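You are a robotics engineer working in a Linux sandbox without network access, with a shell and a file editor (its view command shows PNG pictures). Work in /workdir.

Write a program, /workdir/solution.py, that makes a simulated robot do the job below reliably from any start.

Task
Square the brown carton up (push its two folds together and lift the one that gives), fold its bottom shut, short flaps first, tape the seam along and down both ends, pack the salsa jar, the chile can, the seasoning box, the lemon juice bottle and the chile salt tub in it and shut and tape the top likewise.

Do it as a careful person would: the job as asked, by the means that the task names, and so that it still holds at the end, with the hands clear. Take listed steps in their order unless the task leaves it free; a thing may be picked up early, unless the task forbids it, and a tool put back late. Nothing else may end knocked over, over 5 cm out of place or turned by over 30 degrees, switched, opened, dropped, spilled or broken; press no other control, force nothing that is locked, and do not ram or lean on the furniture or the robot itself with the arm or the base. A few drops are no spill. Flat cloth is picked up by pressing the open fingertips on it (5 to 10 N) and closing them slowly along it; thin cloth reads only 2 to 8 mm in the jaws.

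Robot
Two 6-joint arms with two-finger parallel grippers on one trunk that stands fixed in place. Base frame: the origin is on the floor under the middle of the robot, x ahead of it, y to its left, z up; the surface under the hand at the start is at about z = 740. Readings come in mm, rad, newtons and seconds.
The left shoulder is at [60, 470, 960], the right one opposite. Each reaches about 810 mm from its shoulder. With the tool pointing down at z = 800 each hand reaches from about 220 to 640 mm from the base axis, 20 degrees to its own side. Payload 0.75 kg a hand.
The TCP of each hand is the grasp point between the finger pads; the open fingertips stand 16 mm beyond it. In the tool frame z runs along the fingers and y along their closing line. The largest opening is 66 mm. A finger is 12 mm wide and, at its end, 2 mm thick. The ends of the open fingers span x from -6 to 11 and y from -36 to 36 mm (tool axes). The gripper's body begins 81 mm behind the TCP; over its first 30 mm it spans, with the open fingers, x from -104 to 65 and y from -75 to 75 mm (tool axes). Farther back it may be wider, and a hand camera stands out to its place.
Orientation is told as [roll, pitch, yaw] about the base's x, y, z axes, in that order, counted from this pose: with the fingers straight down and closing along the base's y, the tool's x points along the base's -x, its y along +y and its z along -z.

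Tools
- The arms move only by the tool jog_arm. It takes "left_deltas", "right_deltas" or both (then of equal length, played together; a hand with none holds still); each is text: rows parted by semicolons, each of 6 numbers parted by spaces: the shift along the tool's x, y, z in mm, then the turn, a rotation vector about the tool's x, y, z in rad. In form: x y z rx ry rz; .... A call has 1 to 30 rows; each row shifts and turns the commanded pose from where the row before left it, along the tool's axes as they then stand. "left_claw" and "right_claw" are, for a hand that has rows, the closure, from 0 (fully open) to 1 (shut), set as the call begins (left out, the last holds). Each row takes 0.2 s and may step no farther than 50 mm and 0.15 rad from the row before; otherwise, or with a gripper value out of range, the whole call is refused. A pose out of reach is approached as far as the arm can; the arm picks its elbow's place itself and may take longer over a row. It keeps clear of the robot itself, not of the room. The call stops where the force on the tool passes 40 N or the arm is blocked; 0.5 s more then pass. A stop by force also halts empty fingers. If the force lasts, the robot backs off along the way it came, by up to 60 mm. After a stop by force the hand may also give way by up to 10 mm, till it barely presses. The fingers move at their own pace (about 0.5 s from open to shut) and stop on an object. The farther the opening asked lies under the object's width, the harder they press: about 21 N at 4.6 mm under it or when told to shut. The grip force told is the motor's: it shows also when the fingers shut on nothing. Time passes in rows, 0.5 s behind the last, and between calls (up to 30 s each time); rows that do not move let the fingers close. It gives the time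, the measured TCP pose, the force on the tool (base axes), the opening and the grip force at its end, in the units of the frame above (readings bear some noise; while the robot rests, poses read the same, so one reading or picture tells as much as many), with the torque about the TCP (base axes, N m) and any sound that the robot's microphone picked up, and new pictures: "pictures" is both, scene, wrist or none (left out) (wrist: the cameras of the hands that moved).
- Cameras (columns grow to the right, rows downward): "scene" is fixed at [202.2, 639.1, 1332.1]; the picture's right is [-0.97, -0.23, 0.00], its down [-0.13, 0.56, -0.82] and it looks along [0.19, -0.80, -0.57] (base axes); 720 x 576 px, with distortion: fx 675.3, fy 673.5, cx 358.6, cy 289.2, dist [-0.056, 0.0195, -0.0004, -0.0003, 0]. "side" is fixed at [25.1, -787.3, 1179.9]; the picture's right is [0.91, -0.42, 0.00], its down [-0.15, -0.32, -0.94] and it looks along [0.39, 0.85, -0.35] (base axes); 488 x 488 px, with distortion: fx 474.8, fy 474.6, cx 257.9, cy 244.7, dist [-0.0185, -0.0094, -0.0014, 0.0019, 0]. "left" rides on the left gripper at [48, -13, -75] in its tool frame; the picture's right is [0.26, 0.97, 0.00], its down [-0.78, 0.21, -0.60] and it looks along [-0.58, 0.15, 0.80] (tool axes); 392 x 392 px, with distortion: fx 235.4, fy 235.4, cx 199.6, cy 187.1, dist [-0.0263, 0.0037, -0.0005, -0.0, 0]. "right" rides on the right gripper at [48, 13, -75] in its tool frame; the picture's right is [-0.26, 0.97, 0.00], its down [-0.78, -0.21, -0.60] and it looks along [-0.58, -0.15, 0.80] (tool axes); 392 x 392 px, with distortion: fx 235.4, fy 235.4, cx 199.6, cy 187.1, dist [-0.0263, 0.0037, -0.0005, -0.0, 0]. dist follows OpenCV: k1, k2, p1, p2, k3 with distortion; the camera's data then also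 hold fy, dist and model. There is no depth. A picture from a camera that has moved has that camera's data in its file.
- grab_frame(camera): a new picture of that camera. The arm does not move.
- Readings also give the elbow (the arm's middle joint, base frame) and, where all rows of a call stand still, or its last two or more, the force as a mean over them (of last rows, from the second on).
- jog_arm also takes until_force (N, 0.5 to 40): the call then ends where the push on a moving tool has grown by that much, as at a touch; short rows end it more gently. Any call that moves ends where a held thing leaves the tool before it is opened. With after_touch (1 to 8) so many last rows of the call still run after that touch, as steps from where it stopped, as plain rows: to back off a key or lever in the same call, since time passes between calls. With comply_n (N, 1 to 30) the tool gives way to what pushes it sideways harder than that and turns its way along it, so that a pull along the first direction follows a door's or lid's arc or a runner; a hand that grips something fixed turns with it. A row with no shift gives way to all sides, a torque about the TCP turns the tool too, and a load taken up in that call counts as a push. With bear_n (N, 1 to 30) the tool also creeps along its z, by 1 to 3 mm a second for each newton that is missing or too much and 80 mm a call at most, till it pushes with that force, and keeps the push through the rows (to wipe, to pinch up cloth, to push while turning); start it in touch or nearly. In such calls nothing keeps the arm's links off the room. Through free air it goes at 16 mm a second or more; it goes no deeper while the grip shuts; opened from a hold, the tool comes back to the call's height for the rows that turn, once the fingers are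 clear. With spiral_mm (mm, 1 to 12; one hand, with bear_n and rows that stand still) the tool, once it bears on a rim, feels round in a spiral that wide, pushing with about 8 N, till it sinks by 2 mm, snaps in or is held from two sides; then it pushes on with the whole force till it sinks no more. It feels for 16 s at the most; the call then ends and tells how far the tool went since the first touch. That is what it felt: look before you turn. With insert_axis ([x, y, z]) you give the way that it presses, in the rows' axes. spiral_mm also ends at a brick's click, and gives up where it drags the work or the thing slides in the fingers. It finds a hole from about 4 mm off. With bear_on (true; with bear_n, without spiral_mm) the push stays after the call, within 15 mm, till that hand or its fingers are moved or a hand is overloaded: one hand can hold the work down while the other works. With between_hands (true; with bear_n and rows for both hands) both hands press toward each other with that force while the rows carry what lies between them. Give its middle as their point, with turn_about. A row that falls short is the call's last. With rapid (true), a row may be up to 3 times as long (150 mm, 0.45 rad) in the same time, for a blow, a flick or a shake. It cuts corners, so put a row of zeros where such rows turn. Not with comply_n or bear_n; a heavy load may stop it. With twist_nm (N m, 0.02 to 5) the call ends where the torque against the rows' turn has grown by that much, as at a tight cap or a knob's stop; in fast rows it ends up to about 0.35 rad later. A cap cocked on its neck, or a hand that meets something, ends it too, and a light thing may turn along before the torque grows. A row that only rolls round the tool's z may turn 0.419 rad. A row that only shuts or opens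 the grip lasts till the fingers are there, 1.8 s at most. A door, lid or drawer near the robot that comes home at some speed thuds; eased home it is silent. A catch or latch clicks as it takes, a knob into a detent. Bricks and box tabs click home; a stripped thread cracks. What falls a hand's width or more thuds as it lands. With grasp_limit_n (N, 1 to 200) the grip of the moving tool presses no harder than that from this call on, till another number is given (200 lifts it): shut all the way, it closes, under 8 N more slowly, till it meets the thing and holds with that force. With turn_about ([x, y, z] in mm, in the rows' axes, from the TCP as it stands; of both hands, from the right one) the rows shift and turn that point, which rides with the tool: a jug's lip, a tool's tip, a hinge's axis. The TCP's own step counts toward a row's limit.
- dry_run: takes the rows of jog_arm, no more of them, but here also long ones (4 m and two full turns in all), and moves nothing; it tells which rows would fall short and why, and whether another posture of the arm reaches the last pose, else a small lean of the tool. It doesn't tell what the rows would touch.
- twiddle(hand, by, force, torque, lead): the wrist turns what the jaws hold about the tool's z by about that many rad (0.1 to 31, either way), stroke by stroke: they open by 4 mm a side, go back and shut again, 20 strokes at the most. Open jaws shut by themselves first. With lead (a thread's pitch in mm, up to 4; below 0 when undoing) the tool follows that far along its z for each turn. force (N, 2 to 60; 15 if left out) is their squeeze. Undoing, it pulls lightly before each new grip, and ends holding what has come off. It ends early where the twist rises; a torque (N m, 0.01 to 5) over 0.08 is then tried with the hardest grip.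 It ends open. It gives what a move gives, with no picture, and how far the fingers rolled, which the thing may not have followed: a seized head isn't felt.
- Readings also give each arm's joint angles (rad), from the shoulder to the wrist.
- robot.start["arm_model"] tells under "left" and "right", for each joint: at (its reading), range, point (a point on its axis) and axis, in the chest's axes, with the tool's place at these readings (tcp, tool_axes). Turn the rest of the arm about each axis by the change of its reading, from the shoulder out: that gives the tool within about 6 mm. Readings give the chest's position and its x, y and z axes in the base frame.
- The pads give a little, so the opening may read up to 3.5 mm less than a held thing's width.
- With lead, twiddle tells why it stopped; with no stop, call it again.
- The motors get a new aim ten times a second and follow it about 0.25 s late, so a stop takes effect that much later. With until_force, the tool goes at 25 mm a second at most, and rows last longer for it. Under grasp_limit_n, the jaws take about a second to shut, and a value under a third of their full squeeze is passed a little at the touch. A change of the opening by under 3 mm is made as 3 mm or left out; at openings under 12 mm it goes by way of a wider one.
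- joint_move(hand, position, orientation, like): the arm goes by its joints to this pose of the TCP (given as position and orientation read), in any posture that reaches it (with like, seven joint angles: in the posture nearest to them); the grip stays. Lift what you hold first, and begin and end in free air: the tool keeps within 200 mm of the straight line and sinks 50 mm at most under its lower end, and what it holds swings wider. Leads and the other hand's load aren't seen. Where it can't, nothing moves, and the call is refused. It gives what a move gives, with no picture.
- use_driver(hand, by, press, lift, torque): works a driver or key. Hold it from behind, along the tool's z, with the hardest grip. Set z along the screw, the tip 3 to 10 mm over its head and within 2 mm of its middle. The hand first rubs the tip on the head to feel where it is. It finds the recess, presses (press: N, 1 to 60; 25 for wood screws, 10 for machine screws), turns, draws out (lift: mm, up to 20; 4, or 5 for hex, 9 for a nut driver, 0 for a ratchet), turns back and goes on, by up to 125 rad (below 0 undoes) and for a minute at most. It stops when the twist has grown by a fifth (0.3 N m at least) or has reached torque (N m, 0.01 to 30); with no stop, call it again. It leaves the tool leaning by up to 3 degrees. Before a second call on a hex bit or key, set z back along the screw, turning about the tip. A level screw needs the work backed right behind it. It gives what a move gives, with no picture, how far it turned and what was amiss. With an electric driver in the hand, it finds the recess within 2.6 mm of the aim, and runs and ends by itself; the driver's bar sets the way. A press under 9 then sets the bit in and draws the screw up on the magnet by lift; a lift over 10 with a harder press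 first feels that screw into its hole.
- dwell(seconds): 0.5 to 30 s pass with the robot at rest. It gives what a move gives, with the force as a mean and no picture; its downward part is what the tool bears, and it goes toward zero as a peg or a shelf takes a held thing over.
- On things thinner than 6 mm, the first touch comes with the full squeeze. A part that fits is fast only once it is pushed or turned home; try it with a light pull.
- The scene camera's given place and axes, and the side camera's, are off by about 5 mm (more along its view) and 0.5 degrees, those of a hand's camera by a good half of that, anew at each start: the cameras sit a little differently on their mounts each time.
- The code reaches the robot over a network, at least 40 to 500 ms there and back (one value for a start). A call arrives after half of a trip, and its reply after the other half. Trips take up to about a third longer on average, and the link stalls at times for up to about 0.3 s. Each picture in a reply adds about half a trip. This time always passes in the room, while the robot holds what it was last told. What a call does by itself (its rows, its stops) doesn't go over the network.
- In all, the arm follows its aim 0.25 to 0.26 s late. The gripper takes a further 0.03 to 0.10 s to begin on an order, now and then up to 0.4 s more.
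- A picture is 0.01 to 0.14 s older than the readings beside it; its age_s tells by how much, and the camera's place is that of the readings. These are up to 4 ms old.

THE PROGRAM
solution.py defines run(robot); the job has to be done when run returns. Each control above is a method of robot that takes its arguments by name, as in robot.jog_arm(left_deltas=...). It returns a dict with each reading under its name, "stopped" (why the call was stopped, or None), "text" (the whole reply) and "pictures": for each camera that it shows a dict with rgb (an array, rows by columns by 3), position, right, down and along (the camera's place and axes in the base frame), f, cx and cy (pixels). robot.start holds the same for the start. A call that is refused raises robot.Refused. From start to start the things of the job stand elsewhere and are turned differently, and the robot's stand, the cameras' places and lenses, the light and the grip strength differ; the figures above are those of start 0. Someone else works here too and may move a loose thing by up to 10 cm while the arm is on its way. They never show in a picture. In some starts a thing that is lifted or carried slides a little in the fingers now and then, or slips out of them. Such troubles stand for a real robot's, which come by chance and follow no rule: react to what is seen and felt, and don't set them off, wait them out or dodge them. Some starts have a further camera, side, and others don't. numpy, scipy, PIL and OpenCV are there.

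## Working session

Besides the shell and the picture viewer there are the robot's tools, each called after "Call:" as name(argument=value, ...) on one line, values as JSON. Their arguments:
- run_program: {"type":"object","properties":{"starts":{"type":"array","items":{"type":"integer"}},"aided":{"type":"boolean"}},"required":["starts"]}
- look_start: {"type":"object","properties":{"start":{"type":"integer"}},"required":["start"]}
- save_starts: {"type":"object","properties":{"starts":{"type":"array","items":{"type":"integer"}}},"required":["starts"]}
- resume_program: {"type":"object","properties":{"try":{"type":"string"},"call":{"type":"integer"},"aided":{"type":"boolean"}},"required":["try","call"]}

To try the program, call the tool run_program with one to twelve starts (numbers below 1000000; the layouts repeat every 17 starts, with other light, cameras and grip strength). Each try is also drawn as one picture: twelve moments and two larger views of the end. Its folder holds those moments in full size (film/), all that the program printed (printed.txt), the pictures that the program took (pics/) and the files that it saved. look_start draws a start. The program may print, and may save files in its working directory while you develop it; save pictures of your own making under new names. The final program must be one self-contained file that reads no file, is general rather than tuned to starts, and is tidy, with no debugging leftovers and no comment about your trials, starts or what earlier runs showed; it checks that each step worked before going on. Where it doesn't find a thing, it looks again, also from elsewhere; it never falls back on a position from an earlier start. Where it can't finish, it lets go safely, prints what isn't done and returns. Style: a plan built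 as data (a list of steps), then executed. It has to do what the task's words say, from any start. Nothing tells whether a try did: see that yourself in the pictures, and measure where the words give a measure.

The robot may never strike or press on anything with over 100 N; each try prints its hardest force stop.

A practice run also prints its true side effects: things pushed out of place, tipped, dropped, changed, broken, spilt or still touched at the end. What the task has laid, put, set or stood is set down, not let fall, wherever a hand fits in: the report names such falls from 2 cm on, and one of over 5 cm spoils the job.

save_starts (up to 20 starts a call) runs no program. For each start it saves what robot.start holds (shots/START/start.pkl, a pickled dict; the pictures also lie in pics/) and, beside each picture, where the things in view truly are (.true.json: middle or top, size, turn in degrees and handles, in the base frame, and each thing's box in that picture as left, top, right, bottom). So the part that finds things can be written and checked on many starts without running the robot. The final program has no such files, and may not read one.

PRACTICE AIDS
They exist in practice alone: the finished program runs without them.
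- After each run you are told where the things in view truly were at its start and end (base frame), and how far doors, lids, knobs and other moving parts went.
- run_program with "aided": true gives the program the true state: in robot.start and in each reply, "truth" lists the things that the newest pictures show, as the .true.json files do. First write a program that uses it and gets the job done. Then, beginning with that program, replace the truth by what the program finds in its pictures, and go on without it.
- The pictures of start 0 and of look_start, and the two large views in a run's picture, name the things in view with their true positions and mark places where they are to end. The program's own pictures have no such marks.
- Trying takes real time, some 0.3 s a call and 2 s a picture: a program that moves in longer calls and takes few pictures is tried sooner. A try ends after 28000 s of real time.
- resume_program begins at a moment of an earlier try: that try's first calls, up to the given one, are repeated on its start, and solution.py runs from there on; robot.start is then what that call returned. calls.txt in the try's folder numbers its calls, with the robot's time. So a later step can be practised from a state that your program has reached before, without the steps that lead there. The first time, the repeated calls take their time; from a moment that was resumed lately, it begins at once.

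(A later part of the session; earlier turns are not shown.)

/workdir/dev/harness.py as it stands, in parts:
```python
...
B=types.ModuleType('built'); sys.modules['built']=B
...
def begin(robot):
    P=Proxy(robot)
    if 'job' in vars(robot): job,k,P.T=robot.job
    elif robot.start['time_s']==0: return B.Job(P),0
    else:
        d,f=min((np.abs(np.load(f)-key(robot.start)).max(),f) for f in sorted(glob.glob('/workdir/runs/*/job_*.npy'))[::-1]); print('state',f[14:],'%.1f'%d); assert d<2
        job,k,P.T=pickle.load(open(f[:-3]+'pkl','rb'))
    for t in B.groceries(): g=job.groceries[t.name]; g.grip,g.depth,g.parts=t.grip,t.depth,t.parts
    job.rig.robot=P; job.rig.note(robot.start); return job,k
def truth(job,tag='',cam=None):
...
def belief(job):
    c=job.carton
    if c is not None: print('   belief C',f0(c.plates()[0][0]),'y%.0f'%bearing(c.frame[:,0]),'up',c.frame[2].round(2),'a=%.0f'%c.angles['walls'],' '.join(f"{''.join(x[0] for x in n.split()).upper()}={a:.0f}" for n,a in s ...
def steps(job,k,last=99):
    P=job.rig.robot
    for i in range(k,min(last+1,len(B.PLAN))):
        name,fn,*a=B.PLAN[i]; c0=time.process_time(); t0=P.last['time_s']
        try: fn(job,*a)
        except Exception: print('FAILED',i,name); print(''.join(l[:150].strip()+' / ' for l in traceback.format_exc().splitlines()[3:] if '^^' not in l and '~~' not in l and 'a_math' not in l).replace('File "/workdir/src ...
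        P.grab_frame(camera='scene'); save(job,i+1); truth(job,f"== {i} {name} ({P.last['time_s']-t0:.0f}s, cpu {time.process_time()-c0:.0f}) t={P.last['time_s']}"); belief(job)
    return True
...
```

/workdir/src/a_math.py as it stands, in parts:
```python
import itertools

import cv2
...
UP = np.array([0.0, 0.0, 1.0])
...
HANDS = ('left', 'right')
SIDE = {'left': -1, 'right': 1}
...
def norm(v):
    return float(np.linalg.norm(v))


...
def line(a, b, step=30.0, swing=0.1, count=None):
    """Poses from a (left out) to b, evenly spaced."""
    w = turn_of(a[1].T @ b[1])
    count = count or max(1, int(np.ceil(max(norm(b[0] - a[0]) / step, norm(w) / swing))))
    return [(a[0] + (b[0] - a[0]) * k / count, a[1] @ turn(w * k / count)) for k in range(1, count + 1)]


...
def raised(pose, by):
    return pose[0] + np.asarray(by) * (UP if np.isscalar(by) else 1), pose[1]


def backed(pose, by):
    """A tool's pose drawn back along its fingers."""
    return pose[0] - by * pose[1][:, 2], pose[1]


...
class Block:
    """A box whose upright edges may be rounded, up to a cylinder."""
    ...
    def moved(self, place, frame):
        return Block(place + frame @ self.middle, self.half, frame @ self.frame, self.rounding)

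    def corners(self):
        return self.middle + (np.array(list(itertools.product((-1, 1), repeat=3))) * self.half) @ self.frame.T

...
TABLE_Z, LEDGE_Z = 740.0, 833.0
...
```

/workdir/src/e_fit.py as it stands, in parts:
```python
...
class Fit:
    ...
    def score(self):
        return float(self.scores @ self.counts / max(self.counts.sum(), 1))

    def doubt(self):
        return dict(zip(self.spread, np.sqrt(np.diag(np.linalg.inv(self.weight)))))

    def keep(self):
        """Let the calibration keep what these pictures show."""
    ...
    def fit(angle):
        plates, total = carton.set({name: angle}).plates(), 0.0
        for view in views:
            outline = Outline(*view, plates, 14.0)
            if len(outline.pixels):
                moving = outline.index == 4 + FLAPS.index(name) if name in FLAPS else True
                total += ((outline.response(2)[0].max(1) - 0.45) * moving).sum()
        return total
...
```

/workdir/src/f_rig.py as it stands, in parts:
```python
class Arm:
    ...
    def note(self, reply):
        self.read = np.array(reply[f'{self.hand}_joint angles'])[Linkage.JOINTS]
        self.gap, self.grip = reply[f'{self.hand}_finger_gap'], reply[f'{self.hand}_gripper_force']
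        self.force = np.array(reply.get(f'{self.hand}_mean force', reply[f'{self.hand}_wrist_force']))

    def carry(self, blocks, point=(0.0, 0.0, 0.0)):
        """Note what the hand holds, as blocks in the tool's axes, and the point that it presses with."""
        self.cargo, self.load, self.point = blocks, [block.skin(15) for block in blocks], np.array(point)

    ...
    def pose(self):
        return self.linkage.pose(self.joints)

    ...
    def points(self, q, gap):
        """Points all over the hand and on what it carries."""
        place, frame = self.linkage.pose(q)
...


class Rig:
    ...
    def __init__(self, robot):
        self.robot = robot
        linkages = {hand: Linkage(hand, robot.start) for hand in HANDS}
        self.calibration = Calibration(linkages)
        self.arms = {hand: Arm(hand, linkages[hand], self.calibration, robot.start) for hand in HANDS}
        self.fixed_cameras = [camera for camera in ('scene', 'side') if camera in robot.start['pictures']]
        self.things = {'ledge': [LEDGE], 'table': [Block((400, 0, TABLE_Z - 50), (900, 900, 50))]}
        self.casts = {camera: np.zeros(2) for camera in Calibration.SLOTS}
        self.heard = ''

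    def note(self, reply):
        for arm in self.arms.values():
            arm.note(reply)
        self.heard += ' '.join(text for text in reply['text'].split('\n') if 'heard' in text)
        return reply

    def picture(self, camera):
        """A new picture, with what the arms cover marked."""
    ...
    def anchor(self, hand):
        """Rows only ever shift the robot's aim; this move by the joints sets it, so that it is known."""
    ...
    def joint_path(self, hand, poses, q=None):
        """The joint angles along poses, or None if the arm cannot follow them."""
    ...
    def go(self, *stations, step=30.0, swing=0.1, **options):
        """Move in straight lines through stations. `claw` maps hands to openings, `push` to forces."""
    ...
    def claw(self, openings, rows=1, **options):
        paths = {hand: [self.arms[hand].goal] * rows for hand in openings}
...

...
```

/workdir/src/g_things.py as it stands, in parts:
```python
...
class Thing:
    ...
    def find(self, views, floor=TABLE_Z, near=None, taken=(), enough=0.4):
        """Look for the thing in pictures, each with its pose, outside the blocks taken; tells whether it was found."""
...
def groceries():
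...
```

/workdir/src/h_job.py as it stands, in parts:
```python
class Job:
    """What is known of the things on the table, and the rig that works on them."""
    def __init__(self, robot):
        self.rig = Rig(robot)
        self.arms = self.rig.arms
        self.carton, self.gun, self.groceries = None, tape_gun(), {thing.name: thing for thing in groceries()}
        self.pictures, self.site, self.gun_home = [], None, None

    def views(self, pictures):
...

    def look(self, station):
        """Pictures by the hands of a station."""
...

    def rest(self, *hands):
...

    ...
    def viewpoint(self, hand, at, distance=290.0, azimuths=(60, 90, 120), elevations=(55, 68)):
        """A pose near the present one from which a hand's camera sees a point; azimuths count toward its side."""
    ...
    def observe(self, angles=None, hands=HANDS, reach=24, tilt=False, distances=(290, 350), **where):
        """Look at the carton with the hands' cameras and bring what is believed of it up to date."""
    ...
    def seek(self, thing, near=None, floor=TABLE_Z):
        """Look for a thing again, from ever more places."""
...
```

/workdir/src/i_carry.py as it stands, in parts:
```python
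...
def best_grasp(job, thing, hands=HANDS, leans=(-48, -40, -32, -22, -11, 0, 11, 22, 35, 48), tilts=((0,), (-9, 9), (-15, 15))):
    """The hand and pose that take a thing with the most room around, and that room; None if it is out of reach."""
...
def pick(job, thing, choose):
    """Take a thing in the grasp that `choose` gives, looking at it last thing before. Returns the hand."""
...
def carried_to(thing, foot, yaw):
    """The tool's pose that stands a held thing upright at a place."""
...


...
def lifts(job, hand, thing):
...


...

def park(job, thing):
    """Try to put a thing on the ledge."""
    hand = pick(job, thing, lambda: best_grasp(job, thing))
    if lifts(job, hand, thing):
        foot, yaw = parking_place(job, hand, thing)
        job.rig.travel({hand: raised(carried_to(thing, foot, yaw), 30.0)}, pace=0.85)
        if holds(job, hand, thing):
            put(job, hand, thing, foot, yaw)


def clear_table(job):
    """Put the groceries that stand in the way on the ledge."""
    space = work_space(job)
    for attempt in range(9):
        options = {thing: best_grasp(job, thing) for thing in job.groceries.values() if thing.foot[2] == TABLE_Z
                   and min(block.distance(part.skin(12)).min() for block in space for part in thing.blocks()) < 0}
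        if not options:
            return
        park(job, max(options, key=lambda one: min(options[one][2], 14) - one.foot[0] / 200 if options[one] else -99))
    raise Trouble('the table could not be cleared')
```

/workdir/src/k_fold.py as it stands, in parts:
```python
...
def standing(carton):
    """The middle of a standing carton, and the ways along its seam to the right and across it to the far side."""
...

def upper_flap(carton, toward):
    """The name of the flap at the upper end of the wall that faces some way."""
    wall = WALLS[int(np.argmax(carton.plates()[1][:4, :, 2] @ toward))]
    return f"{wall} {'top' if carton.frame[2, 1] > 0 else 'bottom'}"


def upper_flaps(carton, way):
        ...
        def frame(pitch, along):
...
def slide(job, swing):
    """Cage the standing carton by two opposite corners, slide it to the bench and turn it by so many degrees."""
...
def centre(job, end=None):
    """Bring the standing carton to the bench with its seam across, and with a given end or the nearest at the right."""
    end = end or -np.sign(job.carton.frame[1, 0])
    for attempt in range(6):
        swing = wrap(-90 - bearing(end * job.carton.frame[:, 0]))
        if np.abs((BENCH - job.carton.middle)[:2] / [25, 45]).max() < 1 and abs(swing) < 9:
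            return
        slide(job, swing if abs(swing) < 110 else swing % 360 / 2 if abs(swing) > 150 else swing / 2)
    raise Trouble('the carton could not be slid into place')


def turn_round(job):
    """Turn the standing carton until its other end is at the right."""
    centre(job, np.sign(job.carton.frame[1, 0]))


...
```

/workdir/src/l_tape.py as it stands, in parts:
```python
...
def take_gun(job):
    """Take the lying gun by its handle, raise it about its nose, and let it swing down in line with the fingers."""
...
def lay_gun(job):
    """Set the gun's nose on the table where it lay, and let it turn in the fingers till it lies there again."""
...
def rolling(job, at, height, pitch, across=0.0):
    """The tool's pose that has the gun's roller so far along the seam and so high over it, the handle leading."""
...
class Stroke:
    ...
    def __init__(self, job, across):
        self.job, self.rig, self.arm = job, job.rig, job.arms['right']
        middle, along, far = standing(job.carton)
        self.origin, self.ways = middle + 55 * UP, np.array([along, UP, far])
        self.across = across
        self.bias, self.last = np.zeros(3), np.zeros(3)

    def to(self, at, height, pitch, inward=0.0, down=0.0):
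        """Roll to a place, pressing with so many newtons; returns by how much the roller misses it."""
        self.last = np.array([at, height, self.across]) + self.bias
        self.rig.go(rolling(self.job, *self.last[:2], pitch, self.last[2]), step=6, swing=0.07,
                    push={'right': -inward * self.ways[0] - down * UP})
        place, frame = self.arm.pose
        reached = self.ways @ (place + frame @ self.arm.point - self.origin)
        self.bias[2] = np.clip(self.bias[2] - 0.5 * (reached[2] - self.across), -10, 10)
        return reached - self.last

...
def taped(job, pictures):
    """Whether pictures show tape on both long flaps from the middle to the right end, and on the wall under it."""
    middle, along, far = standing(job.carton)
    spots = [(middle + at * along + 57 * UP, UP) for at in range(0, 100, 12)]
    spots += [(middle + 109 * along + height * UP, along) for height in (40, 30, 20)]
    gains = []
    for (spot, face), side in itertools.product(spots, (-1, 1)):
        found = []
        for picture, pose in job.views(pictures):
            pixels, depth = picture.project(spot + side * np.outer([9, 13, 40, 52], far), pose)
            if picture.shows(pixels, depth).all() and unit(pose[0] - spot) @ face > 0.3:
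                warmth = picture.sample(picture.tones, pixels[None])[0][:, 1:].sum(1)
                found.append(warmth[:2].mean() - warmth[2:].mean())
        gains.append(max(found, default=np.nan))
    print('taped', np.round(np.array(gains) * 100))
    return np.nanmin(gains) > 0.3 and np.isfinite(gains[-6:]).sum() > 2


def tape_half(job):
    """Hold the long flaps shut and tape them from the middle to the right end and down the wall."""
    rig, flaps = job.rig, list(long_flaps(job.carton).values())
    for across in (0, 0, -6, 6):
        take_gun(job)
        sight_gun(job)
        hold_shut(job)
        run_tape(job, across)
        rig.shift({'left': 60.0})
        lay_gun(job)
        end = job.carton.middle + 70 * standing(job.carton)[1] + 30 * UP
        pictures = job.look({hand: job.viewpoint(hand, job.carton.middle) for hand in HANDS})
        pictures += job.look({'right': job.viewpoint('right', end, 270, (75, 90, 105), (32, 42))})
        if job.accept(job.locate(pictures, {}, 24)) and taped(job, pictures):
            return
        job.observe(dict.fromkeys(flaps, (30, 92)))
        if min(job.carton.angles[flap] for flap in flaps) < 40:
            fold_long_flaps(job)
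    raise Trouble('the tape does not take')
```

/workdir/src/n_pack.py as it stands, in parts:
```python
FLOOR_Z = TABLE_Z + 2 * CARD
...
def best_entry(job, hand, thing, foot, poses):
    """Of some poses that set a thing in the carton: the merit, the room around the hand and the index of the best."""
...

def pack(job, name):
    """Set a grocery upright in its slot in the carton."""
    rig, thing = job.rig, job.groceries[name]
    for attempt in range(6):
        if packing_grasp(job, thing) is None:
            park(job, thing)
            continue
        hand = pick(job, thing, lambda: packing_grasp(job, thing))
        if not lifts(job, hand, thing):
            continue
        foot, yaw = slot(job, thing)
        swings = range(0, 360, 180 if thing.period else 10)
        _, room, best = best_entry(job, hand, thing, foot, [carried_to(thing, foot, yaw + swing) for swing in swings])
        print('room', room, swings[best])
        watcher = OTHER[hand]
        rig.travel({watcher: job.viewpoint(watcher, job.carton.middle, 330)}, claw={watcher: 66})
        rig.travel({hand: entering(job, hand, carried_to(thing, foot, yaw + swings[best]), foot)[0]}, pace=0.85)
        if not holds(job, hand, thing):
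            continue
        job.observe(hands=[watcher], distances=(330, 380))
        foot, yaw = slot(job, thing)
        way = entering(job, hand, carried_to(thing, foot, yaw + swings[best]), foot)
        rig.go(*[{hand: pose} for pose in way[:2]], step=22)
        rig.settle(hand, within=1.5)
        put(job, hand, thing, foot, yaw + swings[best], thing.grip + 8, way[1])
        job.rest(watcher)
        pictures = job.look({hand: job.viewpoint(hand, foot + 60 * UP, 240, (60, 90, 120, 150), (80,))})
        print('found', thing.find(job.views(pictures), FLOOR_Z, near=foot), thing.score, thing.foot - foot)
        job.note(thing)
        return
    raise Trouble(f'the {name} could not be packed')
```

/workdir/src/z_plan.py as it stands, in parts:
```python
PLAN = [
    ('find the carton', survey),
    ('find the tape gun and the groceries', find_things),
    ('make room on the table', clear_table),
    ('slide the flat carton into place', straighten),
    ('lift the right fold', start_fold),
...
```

```bash
cd /workdir && python3 - <<'E'
def sub(p,*pairs):
    s=open(p).read()
    for a,b in pairs:
        assert s.count(a)==1,(p,a,s.count(a)); s=s.replace(a,b)
    open(p,'w').write(s)
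sub('src/f_rig.py',("        self.heard = ''\n",""),("        self.heard += ' '.join(text for text in reply['text'].split('\\n') if 'heard' in text)\n",""))
sub('src/e_fit.py',("""    def doubt(self):
        return dict(zip(self.spread, np.sqrt(np.diag(np.linalg.inv(self.weight)))))

""",""))
sub('src/h_job.py',("self.pictures, self.site, self.gun_home = [], None, None","self.pictures, self.site, self.gun_home, self.taped_end = [], None, None, 0"))
sub('src/l_tape.py',("    print('taped', np.round(np.array(gains) * 100))\n",""),
 ("        self.across = across\n        self.bias, self.last = np.zeros(3), np.zeros(3)\n","        self.across, self.bias = across, np.zeros(3)\n"),
 ("""        self.last = np.array([at, height, self.across]) + self.bias
        self.rig.go(rolling(self.job, *self.last[:2], pitch, self.last[2]),""","""        aim = np.array([at, height, self.across]) + self.bias
        self.rig.go(rolling(self.job, *aim[:2], pitch, aim[2]),"""),("return reached - self.last","return reached - aim"),
 ("""    for across in (0, 0, -6, 6):
        take_gun(job)""","""    for across in (0, 0, -6, 6):
        centre(job)
        take_gun(job)"""),
 ("""and taped(job, pictures):
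            return""","""and taped(job, pictures):
            job.taped_end = right_end(job.carton)
            return"""))
sub('src/k_fold.py',("    end = end or -np.sign(job.carton.frame[1, 0])\n","    end = end or right_end(job.carton)\n"),
 ('''    """Turn the standing carton until its other end is at the right."""
    centre(job, np.sign(job.carton.frame[1, 0]))''','''    """Turn the standing carton until the end that has no tape yet is at the right."""
    centre(job, -job.taped_end)'''),
 ('''def upper_flap(carton, toward):''','''def right_end(carton):
    """Which way along its own x a standing carton's right end lies."""
    return -np.sign(carton.frame[1, 0])


def upper_flap(carton, toward):'''))
sub('src/i_carry.py',('''def park(job, thing):
    """Try to put a thing on the ledge."""
    hand = pick(job, thing, lambda: best_grasp(job, thing))
    if lifts(job, hand, thing):
''','''def set_aside(job, hand, thing):
    """Carry a thing that a hand has taken to the ledge."""
    if lifts(job, hand, thing):
'''),('''def clear_table(job):''','''def park(job, thing):
    set_aside(job, pick(job, thing, lambda: best_grasp(job, thing)), thing)


def clear_table(job):'''))
sub('src/n_pack.py',("        print('room', room, swings[best])\n",""),("        _, room, best = best_entry(job, hand, thing, foot, [carried_to(thing, foot, yaw + swing) for swing in swings])",
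 "        best = best_entry(job, hand, thing, foot, [carried_to(thing, foot, yaw + swing) for swing in swings])[2]"),
 ("""        pictures = job.look({hand: job.viewpoint(hand, foot + 60 * UP, 240, (60, 90, 120, 150), (80,))})
        print('found', thing.find(job.views(pictures), FLOOR_Z, near=foot), thing.score, thing.foot - foot)
        job.note(thing)
        return
""","""        if packed(job, hand, thing):
            return
"""),
 ('''def pack(job, name):''','''def packed(job, hand, thing):
    """Whether a thing that was just set down shows in the carton or, failing that, nowhere outside it."""
    foot, pictures = thing.foot, []
    for elevation in (80, 68):
        pictures += job.look({hand: job.viewpoint(hand, foot + 60 * UP, 240, (60, 90, 120, 150), (elevation,))})
        if thing.find(job.views(pictures), FLOOR_Z, near=foot, enough=0.3) and norm(thing.foot - foot) < 40:
            job.note(thing)
            return True
        thing.foot = foot
    job.rest(hand)
    pictures += [job.rig.picture(camera) for camera in job.rig.fixed_cameras]
    if thing.find(job.views(pictures), taken=[Block(job.carton.middle, (120, 60, 85), job.carton.frame)], enough=0.5):
        job.note(thing)
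    return thing.foot[2] == FLOOR_Z


def pack(job, name):'''),
 ("""    for attempt in range(6):
        if packing_grasp""","""    for attempt in range(6):
        if thing.foot[2] == FLOOR_Z:
            return
        centre(job)
        if packing_grasp"""))
open('src/y_recover.py','w').write('''def let_go(job, hand):
    """Lower whatever a hand grips until it rests, open the fingers and draw the hand back."""
    rig, arm = job.rig, job.arms[hand]
    if arm.grip > 4 and arm.gap > 1.5:
        lowest = arm.points(arm.joints, arm.gap)[:, 2].min()
        for depth in np.linspace(lowest - TABLE_Z, 0, 5)[:-1]:
            if rig.joint_path(hand, line(arm.target, raised(arm.pose, -depth))):
                rig.go({hand: raised(arm.pose, -depth)}, step=5, until_force=8)
                break
        rig.claw({hand: min(arm.gap + 25, 66)}, grasp_limit_n=200)
    arm.carry([])
    for back, up in ((35, 70), (35, 30), (0, 70), (35, 0), (0, 30)):
        way = [backed(arm.pose, back), raised(backed(arm.pose, back), float(up))]
        if arm.pose[0][2] < 1000 and rig.joint_path(hand, line(arm.target, way[0]) + line(*way)):
            rig.go(*[{hand: pose} for pose in way], step=12)
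            return


def free_hand(job, hand):
    """Put away what a hand carries."""
    for thing in [job.gun, *job.groceries.values()]:
        if job.arms[hand].cargo and thing.name not in job.rig.things:
            lay_gun(job) if thing is job.gun else set_aside(job, hand, thing)


def withdraw(job):
    """Get both hands empty and clear of the work, as far as can be."""
    for hand in sorted(HANDS, key=lambda hand: bool(job.arms[hand].cargo)):
        for action in (free_hand, let_go):
            with contextlib.suppress(Trouble, job.rig.robot.Refused):
                action(job, hand)
    for hand in sorted(HANDS, key=lambda hand: SIDE[hand] * job.arms[hand].pose[0][1], reverse=True):
        with contextlib.suppress(Trouble, job.rig.robot.Refused):
            job.rest(hand)
            job.rig.anchor(hand)


def take_stock(job):
    """Find again what a step that went wrong may have moved."""
    if job.site is None:
        return
    for thing in [job.gun, *job.groceries.values()]:
        if thing.name not in job.rig.things:
            job.seek(thing, thing.foot, thing.foot[2])
    carton = job.carton
    if abs(carton.frame[2, 1]) < 0.5:
        job.observe({'walls': (2, 100)}, reach=60)
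    else:
        _, along, far = standing(carton)
        flaps = [flap for flap in upper_flaps(carton, far) + upper_flaps(carton, along) if carton.angles[flap] < 80]
        job.observe(dict.fromkeys(flaps, (-60, 92)), reach=60)
''')
sub('src/a_math.py',("import itertools\n","import contextlib\nimport itertools\n"))
s=open('src/z_plan.py').read()
open('src/z_plan.py','w').write(s+'''

def perform(job, name, action, *arguments):
    """Do one step, taking it up afresh when it goes wrong; tells whether it was done."""
    for attempt in range(3):
        try:
            if attempt:
                take_stock(job)
            action(job, *arguments)
            return True
        except (Trouble, job.rig.robot.Refused, ValueError) as trouble:
            print(f'Trouble in the step "{name}": {trouble}')
            withdraw(job)
    return False


def run(robot):
    job = Job(robot)
    for number, step in enumerate(PLAN):
        if not perform(job, *step):
            print('Not done:', '; '.join(name for name, *_ in PLAN[number:]))
            return
    withdraw(job)
    print('The carton is packed, shut and taped.')
''')
sub('dev/harness.py',("""        try: fn(job,*a)
        except""","""        try: assert B.perform(job,name,loud(fn),*a) if retry else fn(job,*a) is None
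        except"""),("def steps(job,k,last=99):","""def where(): return ''.join(l[:150].strip()+' / ' for l in traceback.format_exc().splitlines()[3:] if l.strip().startswith('File') and 'a_math' not in l).replace('File "/workdir/src/','').replace('", line ',':').replace('.py','')
def loud(fn):
    def f(job,*a):
        try: fn(job,*a)
        except Exception: print('  !!',where()); truth(job,'  !!','scene'); belief(job); raise
    return f
_acc=B.Job.accept
def _accept(s,fit):
    ok=_acc(s,fit); P=s.rig.robot
    if type(P.robot).__name__!='Fake' and (not ok or fit.score()<.5): print(f"  fit t={P.last['time_s']:.0f} {fit.score():.2f} n{fit.counts.sum():.0f}",ok)
    return ok
B.Job.accept=_accept
_tp=B.taped
def _taped(job,p): ok=_tp(job,p); ok or print('  not taped'); return ok
B.taped=_taped
def steps(job,k,last=99,retry=False):"""),("    job.rig.robot=P; job.rig.note(robot.start); return job,k","    job.rig.robot=P; job.rig.note(robot.start); job.__dict__.setdefault('taped_end',0); return job,k"))
E
cat > solution.py <<'E'
import sys; sys.path.insert(0,'/workdir/dev')
from harness import *
def run(robot):
    job,k=begin(robot); rig=job.rig
    steps(job,k)
E
cat dev/sim0.py | head -30; ls dev; timeout 300 python3 dev/try.py 096 612.6 2>&1 | cut -c1-160 | grep -v belief | head -30
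```

```text
"""kinematic dry run of the whole plan from a start with true places: python3 dev/sim0.py LAST START..."""
exec(open('/workdir/dev/fk.py').read())
import json
def truth0(s):
    T={}
    for f in glob.glob(f'/workdir/shots/{s%17}/pics/*.true.json'): T.update({t['name']:t for t in json.load(open(f))['things']})
    return T
GUN={0:(356,-383),3:(406,-283),5:(356,-383),7:(356,-283),10:(356,-333)}
def fake_find(t,views,floor=740,near=None,**k):
    if t.foot is None:
        x=T.get('red tape gun' if 'gun' in t.name else t.name) or dict(centre=[356,-383 if T['brown carton']['centre'][1]<-20 else -333 if T['brown carton']['centre'][1]<40 else -283],yaw=5)
        t.foot=np.array([*x['centre'][:2],740.]); t.yaw=x['yaw'] if t.period else 0
    return True
B.Thing.find=fake_find; B.Job.observe=lambda s,angles=None,hands=HANDS,reach=0,tilt=0,**w:s.look({h:s.viewpoint(h,s.carton.middle,290,**w) for h in hands})
B.balance_colours=lambda j:0; B.Rig.picture=lambda s,c:None; B.Job.views=lambda s,p:[]
B.Fit=type('F',(),dict(__init__=lambda s,*a:setattr(s,'carton',flat_carton(M,yaw)),from_afar=lambda s:s,score=lambda s:1,keep=lambda s:0)); B.find_flat_carton=lambda *a:B.Fit()
_claw=B.Rig.claw
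def claw(rig,o,**k):
    _claw(rig,o,**k)
    for h,g in o.items():
        if g==0 and min(b.distance(rig.arms[h].tip()) for b in job.carton.blocks())<1: rig.arms[h].gap=rig.robot.robot.r[h+'_finger_gap']=3
        for t in [job.gun,*job.groceries.values()]:
            if g==0 and t.foot is not None and min(b.distance(rig.arms[h].pose[0]) for b in t.blocks())<0: rig.arms[h].gap=rig.robot.robot.r[h+'_finger_gap']=t.grip-1
B.Rig.claw=claw
def hold(job):
    m,u,v=B.front_wall(job.carton); P=tip_at(m+15*u+121*v+5*UP,turn(rad(-25)*v)@B.leaning(-v,29,-u)); job.rig.travel({'left':raised(P,40.)},claw={'left':0}); job.rig.go({'left':P})
B.hold_lower_flap=hold
import io,contextlib
for s in map(int,sys.argv[2:]):
    T=truth0(s); yaw=T['brown carton']['yaw']; M=np.array(T['brown carton']['centre'])+70*heading(yaw); job,k=begin(Fake(s)); out=io.StringIO(); c=time.process_time()
__pycache__
base.py
build.py
cam.py
crop.py
exp_gunpick.py
exp_longs.py
exp_shorts.py
fake.py
fk.py
geo.py
harness.py
lab.py
layouts.py
mm.py
mont.py
offl.py
old_spin.py
prep.py
rep.py
sim0.py
tips.py
try.py
== 15 spread the top flaps (11s, cpu 0) t=11.1 t=11  |l tip 313,148,950 d1,-0,-5 F1,-1,1 g0 |r tip 297,-153,949 d1,0,-4 F1,1,1 g0
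== 16 pack the salsa jar (25s, cpu 1) t=36.50000000000001 t=37 
== 17 pack the chile can (30s, cpu 1) t=66.7 t=67 
== 18 pack the seasoning box (30s, cpu 0) t=96.70000000000003 t=97 
== 19 pack the lemon juice bottle (27s, cpu 1) t=123.30000000000005 t=123 
== 20 pack the chile salt tub (27s, cpu 1) t=150.10000000000008 t=150 
== 21 fold the short top flaps (13s, cpu 0) t=163.00000000000006 t=163  |l tip 309,63,947 d-0,0,-2 F1,-1,1 g0 |r tip 303,-68,946 d-0,-0,-1 F1,1,1 g0
== 22 fold the far top flap over them (18s, cpu 0) t=180.8000000000001 t=181  |l tip 324,72,952 d-0,0,-2 F1,-1,1 g66 |r tip 316,-78,951 d-0,-0,-1 F1,1,1 g66
== 23 fold the long top flaps (16s, cpu 0) t=196.7000000000001 t=197  |l tip 254,8,933 d0,0,-2 F1,-1,1 g0 |r tip 357,-13,932 d-1,0,-1 F1,1,1 g0
== 24 tape half of the top (84s, cpu 0) t=280.70000000000005 t=281  |r tip 249,-254,997 d0,0,0 F1,1,1 g66
== 25 turn the carton round (34s, cpu 0) t=314.3 t=314  |l tip 223,124,866 d1,-0,-0 F1,-1,1 g54 |r tip 401,-124,867 d-1,0,-1 F1,1,1 g54
== 26 tape the other half of the top (86s, cpu 0) t=399.8999999999999 t=400  |r tip 259,-252,997 d0,0,0 F1,1,1 g66
```

```bash
cd /workdir && sed -i 's|\[:2\] / \[25, 45\]|[:2] / [30, 60]|' src/k_fold.py
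```

```text
(no output)
```

Call:
run_program(starts=[0,1,2,3], aided=true)

```text
start 0: the program ran to its end; ended at 172 s after 117 calls; force stops 1, the hardest at 40 N; side effects: kit carton right is still touched; kit carton front top is still touched; kit salsa is still touched; kit chiles is still touched; kit mix is still touched; kit juice is still touched; picture: runs/103_start0/film.png
truly, at the start (base frame, mm): brown carton middle [344.0, -85.0, 742.0], turned -122.0 degrees; salsa jar middle [342.0, 190.0, 778.0], turned 100.0 degrees; brown carton inside top [304.0, -60.0, 813.0], turned -122.0 degrees; chile can middle [251.0, 164.0, 770.0], turned -148.0 degrees; seasoning box middle [386.0, 105.0, 779.0], turned 142.0 degrees; lemon juice bottle middle [493.0, 44.0, 782.0], turned 34.0 degrees; chile salt tub middle [582.0, -267.0, 781.0], turned -111.0 degrees; brown carton back top flap middle [346.0, -251.0, 751.0], turned to 0.0 degrees (shut 90.0, open 0.0); brown carton back wall middle [271.0, -204.0, 751.0], turned to 178.0 degrees (shut 90.0, open 0.0); brown carton right top flap middle [324.0, -279.0, 744.0], turned to -0.0 degrees (shut 90.0, open 0.0); brown carton front top flap middle [420.0, -132.0, 742.0], turned to 0.0 degrees (shut 90.0, open 0.0); brown carton right wall middle [252.0, -234.0, 744.0], turned to 2.0 degrees (shut 90.0, open 0.0); red tape gun middle [356.0, -383.0, 769.0], turned 5.0 degrees; brown carton left top flap middle [435.0, -100.0, 748.0], turned to 0.0 degrees (shut 90.0, open 0.0); brown carton left wall middle [363.0, -55.0, 748.0], turned to 2.0 degrees (shut 90.0, open 0.0); brown carton back bottom flap middle [195.0, -157.0, 751.0], turned to 0.0 degrees (shut 90.0,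 open 0.0)
truly, at the end (base frame, mm): brown carton middle [311.0, 97.0, 742.0], turned -87.0 degrees; salsa jar middle [104.0, 300.0, 871.0], turned 160.0 degrees; brown carton inside top [264.0, 95.0, 814.0], turned -87.0 degrees; chile can middle [104.0, 196.0, 863.0], turned -178.0 degrees; seasoning box middle [15.0, 193.0, 872.0], turned 112.0 degrees; lemon juice bottle middle [-76.0, 196.0, 875.0], turned -146.0 degrees; chile salt tub middle [582.0, -267.0, 781.0], turned -111.0 degrees; brown carton front top flap middle [400.0, 102.0, 742.0], turned to -0.0 degrees (shut 90.0, open 0.0); brown carton left top flap middle [394.0, 137.0, 748.0], turned to 0.4 degrees (shut 90.0, open 0.0); brown carton right wall middle [320.0, -78.0, 744.0], turned to 2.1 degrees (shut 90.0, open 0.0); brown carton right top flap middle [405.0, -73.0, 744.0], turned to -0.0 degrees (shut 90.0, open 0.0); brown carton back wall middle [318.0, -42.0, 751.0], turned to 177.9 degrees (shut 90.0, open 0.0); brown carton back top flap middle [407.0, -38.0, 751.0], turned to 0.0 degrees (shut 90.0, open 0.0); brown carton left wall middle [310.0, 133.0, 748.0], turned to 2.1 degrees (shut 90.0, open 0.0); brown carton back bottom flap middle [229.0, -47.0, 751.0], turned to 0.0 degrees (shut 90.0, open 0.0); brown carton left bottom flap middle [225.0, 128.0, 748.0], turned to 0.0 degrees (shut 90.0, open 0.0)
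truly, parts that move: brown carton back top flap turns from 90 (shut) to 0 (open) degrees: 0 at the start, 0 to 0 on the way, 0 at the end; brown carton back wall turns from 90 (shut) to 0 (open) degrees: 178 at the start, 177.9 to 178 on the way, 177.9 at the end; brown carton right top flap turns from 90 (shut) to 0 (open) degrees: -0 at the start, -0 to -0 on the way, -0 at the end; brown carton front top flap turns from 90 (shut) to 0 (open) degrees: 0 at the start, 0 to 0 on the way, -0 at the end; brown carton right wall turns from 90 (shut) to 0 (open) degrees: 2 at the start, 2 to 2.1 on the way, 2.1 at the end; brown carton left top flap turns from 90 (shut) to 0 (open) degrees: 0 at the start, 0 to 0.6 on the way, 0.4 at the end; brown carton left wall turns from 90 (shut) to 0 (open) degrees: 2 at the start, 2 to 2.1 on the way, 2.1 at the end; brown carton back bottom flap turns from 90 (shut) to 0 (open) degrees: 0 at the start, 0 to 0 on the way, 0 at the end
== 0 find the carton (42s, cpu 5) t=41.8 t=42 C 344,-85,742 y-122 t0 a=2
   belief C 345,-88,742 y-122 up [0. 0. 1.] a=2 
== 1 find the tape gun and the groceries (0s, cpu 4) t=41.8 t=42 C 344,-85,742 y-122 t0 a=2
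   belief C 345,-88,742 y-122 up [0. 0. 1.] a=2 
== 2 make room on the table (88s, cpu 4) t=129.3 t=129 C 344,-85,742 y-122 t0 a=2
   belief C 345,-88,742 y-122 up [0. 0. 1.] a=2 
== 3 slide the flat carton into place (26s, cpu 1) t=155.4 t=155 C 308,100,742 y-87 t0 a=2
   belief C 310,98,742 y-87 up [0. 0. 1.] a=2 
  STOP 171.9 stopped in row 7 (right hand): the force on the tool passed its limit at 40 N (the readings are from after the stop); the commanded pose is now the me
FAILED 4 lift the right fold
j_square.py", line 86, in start_fold / rig.go(lifting(crease, along, 0, 148, 2), lifting(crease, along, 0, 127, 2), step=5) / f_rig.py", line 173, in go / return self.play(paths, **options) / f_rig.py", line 140, in play / require('until_force' in options, f'the arm was stopped: {stopped}') / raise Trouble(trouble) / built.Trouble: the arm was stopped: stopped in row 7 (right hand): the force on the tool passed its limit at 40 N (the readings are from after the sto / 
 t=172 C 311,97,742 y-87 t0 a=2
   belief C 310,98,742 y-87 up [0. 0. 1.] a=2

start 1: the program ran to its end; ended at 130 s after 103 calls; force stops 0; side effects: kit salsa is still touched; kit chiles is still touched; picture: runs/103_start1/film.png
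truly, at the start (base frame, mm): brown carton middle [409.0, -49.0, 742.0], turned -110.0 degrees; salsa jar middle [309.0, 146.0, 778.0], turned -176.0 degrees; brown carton inside top [365.0, -33.0, 813.0], turned -110.0 degrees; chile can middle [450.0, 123.0, 770.0], turned -90.0 degrees; seasoning box middle [581.0, -74.0, 779.0], turned 74.0 degrees; lemon juice bottle middle [585.0, 187.0, 782.0], turned 59.0 degrees; chile salt tub middle [597.0, -172.0, 781.0], turned 27.0 degrees; brown carton left bottom flap middle [341.0, 13.0, 748.0], turned to 0.0 degrees (shut 90.0, open 0.0); brown carton front bottom flap middle [325.0, -19.0, 742.0], turned to 0.0 degrees (shut 90.0, open 0.0); brown carton left wall middle [421.0, -16.0, 748.0], turned to 2.0 degrees (shut 90.0, open 0.0); brown carton back wall middle [361.0, -181.0, 751.0], turned to 178.0 degrees (shut 90.0, open 0.0); brown carton right wall middle [349.0, -214.0, 744.0], turned to 2.0 degrees (shut 90.0, open 0.0); brown carton back top flap middle [445.0, -211.0, 751.0], turned to 0.0 degrees (shut 90.0, open 0.0); brown carton right top flap middle [429.0, -243.0, 744.0], turned to -0.0 degrees (shut 90.0, open 0.0); brown carton back bottom flap middle [278.0, -151.0, 751.0], turned to 0.0 degrees (shut 90.0, open 0.0); brown carton right bottom flap middle [269.0, -185.0, 744.0], turned to -0.0 degrees (shut 90.0, open 0.0)
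truly, at the end (base frame, mm): salsa jar middle [111.0, 189.0, 871.0], turned 124.0 degrees; brown carton inside top [277.0, 97.0, 813.0], turned -88.0 degrees; chile can middle [24.0, 189.0, 863.0], turned 119.0 degrees; seasoning box middle [581.0, -74.0, 779.0], turned 74.0 degrees; lemon juice bottle middle [585.0, 187.0, 782.0], turned 59.0 degrees; chile salt tub middle [597.0, -172.0, 781.0], turned 27.0 degrees; brown carton back wall middle [328.0, -41.0, 751.0], turned to 178.0 degrees (shut 90.0, open 0.0); brown carton left wall middle [323.0, 134.0, 748.0], turned to 2.0 degrees (shut 90.0, open 0.0); brown carton right wall middle [329.0, -77.0, 744.0], turned to 2.0 degrees (shut 90.0, open 0.0); brown carton left bottom flap middle [238.0, 131.0, 748.0], turned to 0.2 degrees (shut 90.0, open 0.0); brown carton back bottom flap middle [239.0, -44.0, 751.0], turned to 0.0 degrees (shut 90.0, open 0.0); brown carton back top flap middle [417.0, -39.0, 751.0], turned to 0.0 degrees (shut 90.0, open 0.0); brown carton left top flap middle [408.0, 136.0, 748.0], turned to 0.0 degrees (shut 90.0, open 0.0); brown carton front bottom flap middle [235.0, 96.0, 742.0], turned to 0.0 degrees (shut 90.0, open 0.0); brown carton right bottom flap middle [244.0, -79.0, 744.0], turned to -0.0 degrees (shut 90.0, open 0.0); brown carton right top flap middle [414.0, -74.0, 744.0], turned to -0.0 degrees (shut 90.0, open 0.0)
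truly, parts that move: brown carton left bottom flap turns from 90 (shut) to 0 (open) degrees: 0 at the start, 0 to 0.3 on the way, 0.2 at the end; brown carton front bottom flap turns from 90 (shut) to 0 (open) degrees: 0 at the start, 0 to 0 on the way, 0 at the end; brown carton left wall turns from 90 (shut) to 0 (open) degrees: 2 at the start, 2 to 2 on the way, 2 at the end; brown carton back wall turns from 90 (shut) to 0 (open) degrees: 178 at the start, 178 to 178 on the way, 178 at the end; brown carton right wall turns from 90 (shut) to 0 (open) degrees: 2 at the start, 2 to 2 on the way, 2 at the end; brown carton back top flap turns from 90 (shut) to 0 (open) degrees: 0 at the start, 0 to 0 on the way, 0 at the end; brown carton right top flap turns from 90 (shut) to 0 (open) degrees: -0 at the start, -0 to -0 on the way, -0 at the end; brown carton back bottom flap turns from 90 (shut) to 0 (open) degrees: 0 at the start, 0 to 0 on the way, 0 at the end
== 0 find the carton (37s, cpu 5) t=37.0 t=37 C 409,-49,742 y-110 t0 a=2
   belief C 400,-50,742 y-110 up [0. 0. 1.] a=2 
== 1 find the tape gun and the groceries (0s, cpu 5) t=37.0 t=37 C 409,-49,742 y-110 t0 a=2
   belief C 400,-50,742 y-110 up [0. 0. 1.] a=2 
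== 2 make room on the table (54s, cpu 3) t=90.8 t=91 C 409,-49,742 y-110 t0 a=2
   belief C 400,-50,742 y-110 up [0. 0. 1.] a=2 
FAILED 3 slide the flat carton into place
j_square.py", line 39, in straighten / raise Trouble('the flat carton could not be slid into place') / built.Trouble: the flat carton could not be slid into place / 
 t=130 a=2
   belief C 312,96,742 y-87 up [ 0. -0.  1.] a=2

start 2: the program ran to its end; ended at 170 s after 110 calls; force stops 0; side effects: kit carton right is still touched; kit carton back is still touched; kit salsa is still touched; kit mix is still touched; picture: runs/103_start2/film.png
truly, at the start (base frame, mm): brown carton middle [353.0, 27.0, 742.0], turned -124.0 degrees; salsa jar middle [289.0, 231.0, 778.0], turned -88.0 degrees; brown carton inside top [314.0, 53.0, 813.0], turned -124.0 degrees; chile can middle [496.0, 304.0, 770.0], turned 64.0 degrees; seasoning box middle [411.0, 231.0, 779.0], turned 68.0 degrees; lemon juice bottle middle [545.0, -6.0, 782.0], turned -122.0 degrees; chile salt tub middle [498.0, -131.0, 781.0], turned -167.0 degrees; brown carton back top flap middle [348.0, -139.0, 751.0], turned to 0.0 degrees (shut 90.0, open 0.0); brown carton back wall middle [274.0, -89.0, 751.0], turned to 178.0 degrees (shut 90.0, open 0.0); brown carton front top flap middle [426.0, -23.0, 742.0], turned to 0.0 degrees (shut 90.0, open 0.0); brown carton right top flap middle [325.0, -166.0, 744.0], turned to -0.0 degrees (shut 90.0, open 0.0); brown carton left top flap middle [443.0, 8.0, 748.0], turned to 0.0 degrees (shut 90.0, open 0.0); brown carton left wall middle [372.0, 56.0, 748.0], turned to 2.0 degrees (shut 90.0, open 0.0); brown carton back bottom flap middle [201.0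, -40.0, 751.0], turned to 0.0 degrees (shut 90.0, open 0.0); brown carton front bottom flap middle [279.0, 76.0, 742.0], turned to 0.0 degrees (shut 90.0, open 0.0); brown carton left bottom flap middle [302.0, 103.0, 748.0], turned to 0.0 degrees (shut 90.0, open 0.0)
truly, at the end (base frame, mm): salsa jar middle [107.0, 264.0, 871.0], turned -149.0 degrees; brown carton inside top [278.0, 161.0, 813.0], turned -88.0 degrees; chile can middle [496.0, 304.0, 770.0], turned 64.0 degrees; seasoning box middle [18.0, 194.0, 872.0], turned 128.0 degrees; lemon juice bottle middle [545.0, -6.0, 782.0], turned -122.0 degrees; chile salt tub middle [498.0, -131.0, 781.0], turned -167.0 degrees; brown carton right wall middle [329.0, 82.0, 810.0], turned to 111.2 degrees (shut 90.0, open 0.0); brown carton back wall middle [323.0, 214.0, 876.0], turned to 68.8 degrees (shut 90.0, open 0.0); brown carton right top flap middle [413.0, 86.0, 809.0], turned to -0.0 degrees (shut 90.0, open 0.0); brown carton right bottom flap middle [244.0, 79.0, 809.0], turned to -0.0 degrees (shut 90.0, open 0.0); brown carton back top flap middle [412.0, 218.0, 876.0], turned to 0.0 degrees (shut 90.0, open 0.0); brown carton back bottom flap middle [234.0, 210.0, 876.0], turned to 0.0 degrees (shut 90.0, open 0.0); brown carton left wall middle [319.0, 296.0, 808.0], turned to 111.2 degrees (shut 90.0, open 0.0); brown carton front top flap middle [414.0, 167.0, 742.0], turned to 0.0 degrees (shut 90.0, open 0.0); brown carton front bottom flap middle [236.0, 160.0, 742.0], turned to 0.1 degrees (shut 90.0, open 0.0); brown carton left bottom flap middle [235.0, 292.0, 808.0], turned to 0.0 degrees (shut 90.0, open 0.0)
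truly, parts that move: brown carton back top flap turns from 90 (shut) to 0 (open) degrees: 0 at the start, 0 to 0 on the way, 0 at the end; brown carton back wall turns from 90 (shut) to 0 (open) degrees: 178 at the start, 68.8 to 178 on the way, 68.8 at the end; brown carton front top flap turns from 90 (shut) to 0 (open) degrees: 0 at the start, -0.2 to 0 on the way, 0 at the end; brown carton right top flap turns from 90 (shut) to 0 (open) degrees: -0 at the start, -0 to -0 on the way, -0 at the end; brown carton left top flap turns from 90 (shut) to 0 (open) degrees: 0 at the start, 0 to 0.6 on the way, 0.4 at the end; brown carton left wall turns from 90 (shut) to 0 (open) degrees: 2 at the start, 2 to 111.2 on the way, 111.2 at the end; brown carton back bottom flap turns from 90 (shut) to 0 (open) degrees: 0 at the start, 0 to 0 on the way, 0 at the end; brown carton front bottom flap turns from 90 (shut) to 0 (open) degrees: 0 at the start, 0 to 0.1 on the way, 0.1 at the end
== 0 find the carton (42s, cpu 5) t=41.7 t=42 C 353,27,742 y-124 t0 a=2
   belief C 348,26,742 y-124 up [0. 0. 1.] a=2 
== 1 find the tape gun and the groceries (0s, cpu 4) t=41.7 t=42 C 353,27,742 y-124 t0 a=2
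   belief C 348,26,742 y-124 up [0. 0. 1.] a=2 
== 2 make room on the table (47s, cpu 1) t=88.8 t=89 C 353,27,742 y-124 t0 a=2
   belief C 348,26,742 y-124 up [0. 0. 1.] a=2 
== 3 slide the flat carton into place (14s, cpu 0) t=103.2 t=103 C 313,139,742 y-88 t0 a=2
   belief C 309,138,742 y-87 up [0. 0. 1.] a=2 
== 4 lift the right fold (31s, cpu 0) t=134.3 t=134 C 321,141,742 y-88 t0 a=15
   belief C 317,139,742 y-88 up [0. 0. 1.] a=15 
== 5 push the folds together (20s, cpu 1) t=154.2 t=154 C 323,154,742 y-88 t0 a=40
   belief C 319,153,742 y-88 up [0. 0. 1.] a=40 
FAILED 6 square the carton up
j_square.py", line 145, in square_up / rig.go(lifting(crease, along, 120, 112), lifting(crease, along, 136, 107), step=10, push=down) / f_rig.py", line 172, in go / require(all(paths.values()), 'a pose is out of reach') / raise Trouble(trouble) / built.Trouble: a pose is out of reach / 
 t=170 a=111
   belief C 319,153,742 y-88 up [0. 0. 1.] a=40

start 3: the program ran to its end; ended at 173 s after 123 calls; force stops 0; side effects: kit mix broken; kit carton right is still touched; kit carton back is still touched; kit salsa is still touched; kit mix is still touched; picture: runs/103_start3/film.png
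truly, at the start (base frame, mm): brown carton middle [404.0, 55.0, 742.0], turned -89.0 degrees; salsa jar middle [427.0, 267.0, 778.0], turned -60.0 degrees; brown carton inside top [357.0, 54.0, 813.0], turned -89.0 degrees; chile can middle [629.0, 299.0, 770.0], turned -127.0 degrees; seasoning box middle [587.0, 184.0, 779.0], turned -15.0 degrees; lemon juice bottle middle [598.0, 68.0, 782.0], turned 70.0 degrees; chile salt tub middle [601.0, -116.0, 781.0], turned -91.0 degrees; brown carton back bottom flap middle [317.0, -87.0, 751.0], turned to 0.0 degrees (shut 90.0, open 0.0); brown carton right bottom flap middle [322.0, -122.0, 744.0], turned to -0.0 degrees (shut 90.0, open 0.0); brown carton back wall middle [406.0, -85.0, 751.0], turned to 178.0 degrees (shut 90.0, open 0.0); brown carton front bottom flap middle [315.0, 53.0, 742.0], turned to 0.0 degrees (shut 90.0, open 0.0); brown carton right wall middle [407.0, -121.0, 744.0], turned to 2.0 degrees (shut 90.0, open 0.0); brown carton left bottom flap middle [318.0, 88.0, 748.0], turned to 0.0 degrees (shut 90.0, open 0.0); brown carton left wall middle [403.0, 90.0, 748.0], turned to 2.0 degrees (shut 90.0, open 0.0); brown carton back top flap middle [495.0, -84.0, 751.0], turned to 0.0 degrees (shut 90.0, open 0.0); red tape gun middle [406.0, -283.0, 769.0], turned 5.0 degrees
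truly, at the end (base frame, mm): salsa jar middle [113.0, 260.0, 871.0], turned -91.0 degrees; brown carton inside top [280.0, 169.0, 813.0], turned -89.0 degrees; chile can middle [629.0, 299.0, 770.0], turned -127.0 degrees; seasoning box middle [17.0, 190.0, 872.0], turned 44.0 degrees; lemon juice bottle middle [598.0, 68.0, 782.0], turned 70.0 degrees; chile salt tub middle [601.0, -116.0, 781.0], turned -91.0 degrees; brown carton right wall middle [327.0, 86.0, 810.0], turned to 109.4 degrees (shut 90.0, open 0.0); brown carton back wall middle [326.0, 216.0, 877.0], turned to 70.6 degrees (shut 90.0, open 0.0); brown carton right bottom flap middle [243.0, 85.0, 810.0], turned to -0.0 degrees (shut 90.0, open 0.0); brown carton right top flap middle [412.0, 87.0, 810.0], turned to -0.0 degrees (shut 90.0, open 0.0); brown carton back bottom flap middle [237.0, 215.0, 877.0], turned to 0.0 degrees (shut 90.0, open 0.0); brown carton back top flap middle [415.0, 217.0, 877.0], turned to 0.0 degrees (shut 90.0, open 0.0); brown carton front bottom flap middle [238.0, 169.0, 742.0], turned to 0.1 degrees (shut 90.0, open 0.0); brown carton left wall middle [326.0, 299.0, 809.0], turned to 109.4 degrees (shut 90.0, open 0.0); brown carton front top flap middle [416.0, 170.0, 742.0], turned to 0.0 degrees (shut 90.0, open 0.0); brown carton left bottom flap middle [241.0, 299.0, 809.0], turned to 0.0 degrees (shut 90.0, open 0.0)
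truly, parts that move: brown carton back bottom flap turns from 90 (shut) to 0 (open) degrees: 0 at the start, 0 to 0 on the way, 0 at the end; brown carton right bottom flap turns from 90 (shut) to 0 (open) degrees: -0 at the start, -0 to -0 on the way, -0 at the end; brown carton back wall turns from 90 (shut) to 0 (open) degrees: 178 at the start, 70.6 to 178 on the way, 70.6 at the end; brown carton front bottom flap turns from 90 (shut) to 0 (open) degrees: 0 at the start, 0 to 0.1 on the way, 0.1 at the end; brown carton right wall turns from 90 (shut) to 0 (open) degrees: 2 at the start, 2 to 109.4 on the way, 109.4 at the end; brown carton left bottom flap turns from 90 (shut) to 0 (open) degrees: 0 at the start, 0 to 0 on the way, 0 at the end; brown carton left wall turns from 90 (shut) to 0 (open) degrees: 2 at the start, 2 to 109.4 on the way, 109.4 at the end; brown carton back top flap turns from 90 (shut) to 0 (open) degrees: 0 at the start, 0 to 0 on the way, 0 at the end
== 0 find the carton (38s, cpu 5) t=37.6 t=38 C 404,55,742 y-89 t0 a=2
   belief C 402,55,742 y-89 up [0. 0. 1.] a=2 
== 1 find the tape gun and the groceries (0s, cpu 5) t=37.6 t=38 C 404,55,742 y-89 t0 a=2
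   belief C 402,55,742 y-89 up [0. 0. 1.] a=2 
   70.8 heard: crack
== 2 make room on the table (45s, cpu 1) t=82.5 t=82 C 404,55,742 y-89 t0 a=2
   belief C 402,55,742 y-89 up [0. 0. 1.] a=2 
== 3 slide the flat carton into place (32s, cpu 1) t=114.7 t=115 C 316,141,742 y-89 t0 a=2
   belief C 314,140,742 y-89 up [0. 0. 1.] a=2 
== 4 lift the right fold (25s, cpu 0) t=140.0 t=140 C 321,144,742 y-90 t0 a=14
   belief C 318,142,742 y-89 up [0. 0. 1.] a=14 
== 5 push the folds together (18s, cpu 1) t=158.3 t=158 C 325,157,742 y-89 t0 a=40
   belief C 322,156,742 y-89 up [0. 0. 1.] a=40 
FAILED 6 square the carton up
j_square.py", line 145, in square_up / rig.go(lifting(crease, along, 120, 112), lifting(crease, along, 136, 107), step=10, push=down) / f_rig.py", line 172, in go / require(all(paths.values()), 'a pose is out of reach') / raise Trouble(trouble) / built.Trouble: a pose is out of reach / 
 t=173 a=109
   belief C 322,156,742 y-89 up [0. 0. 1.] a=40
```

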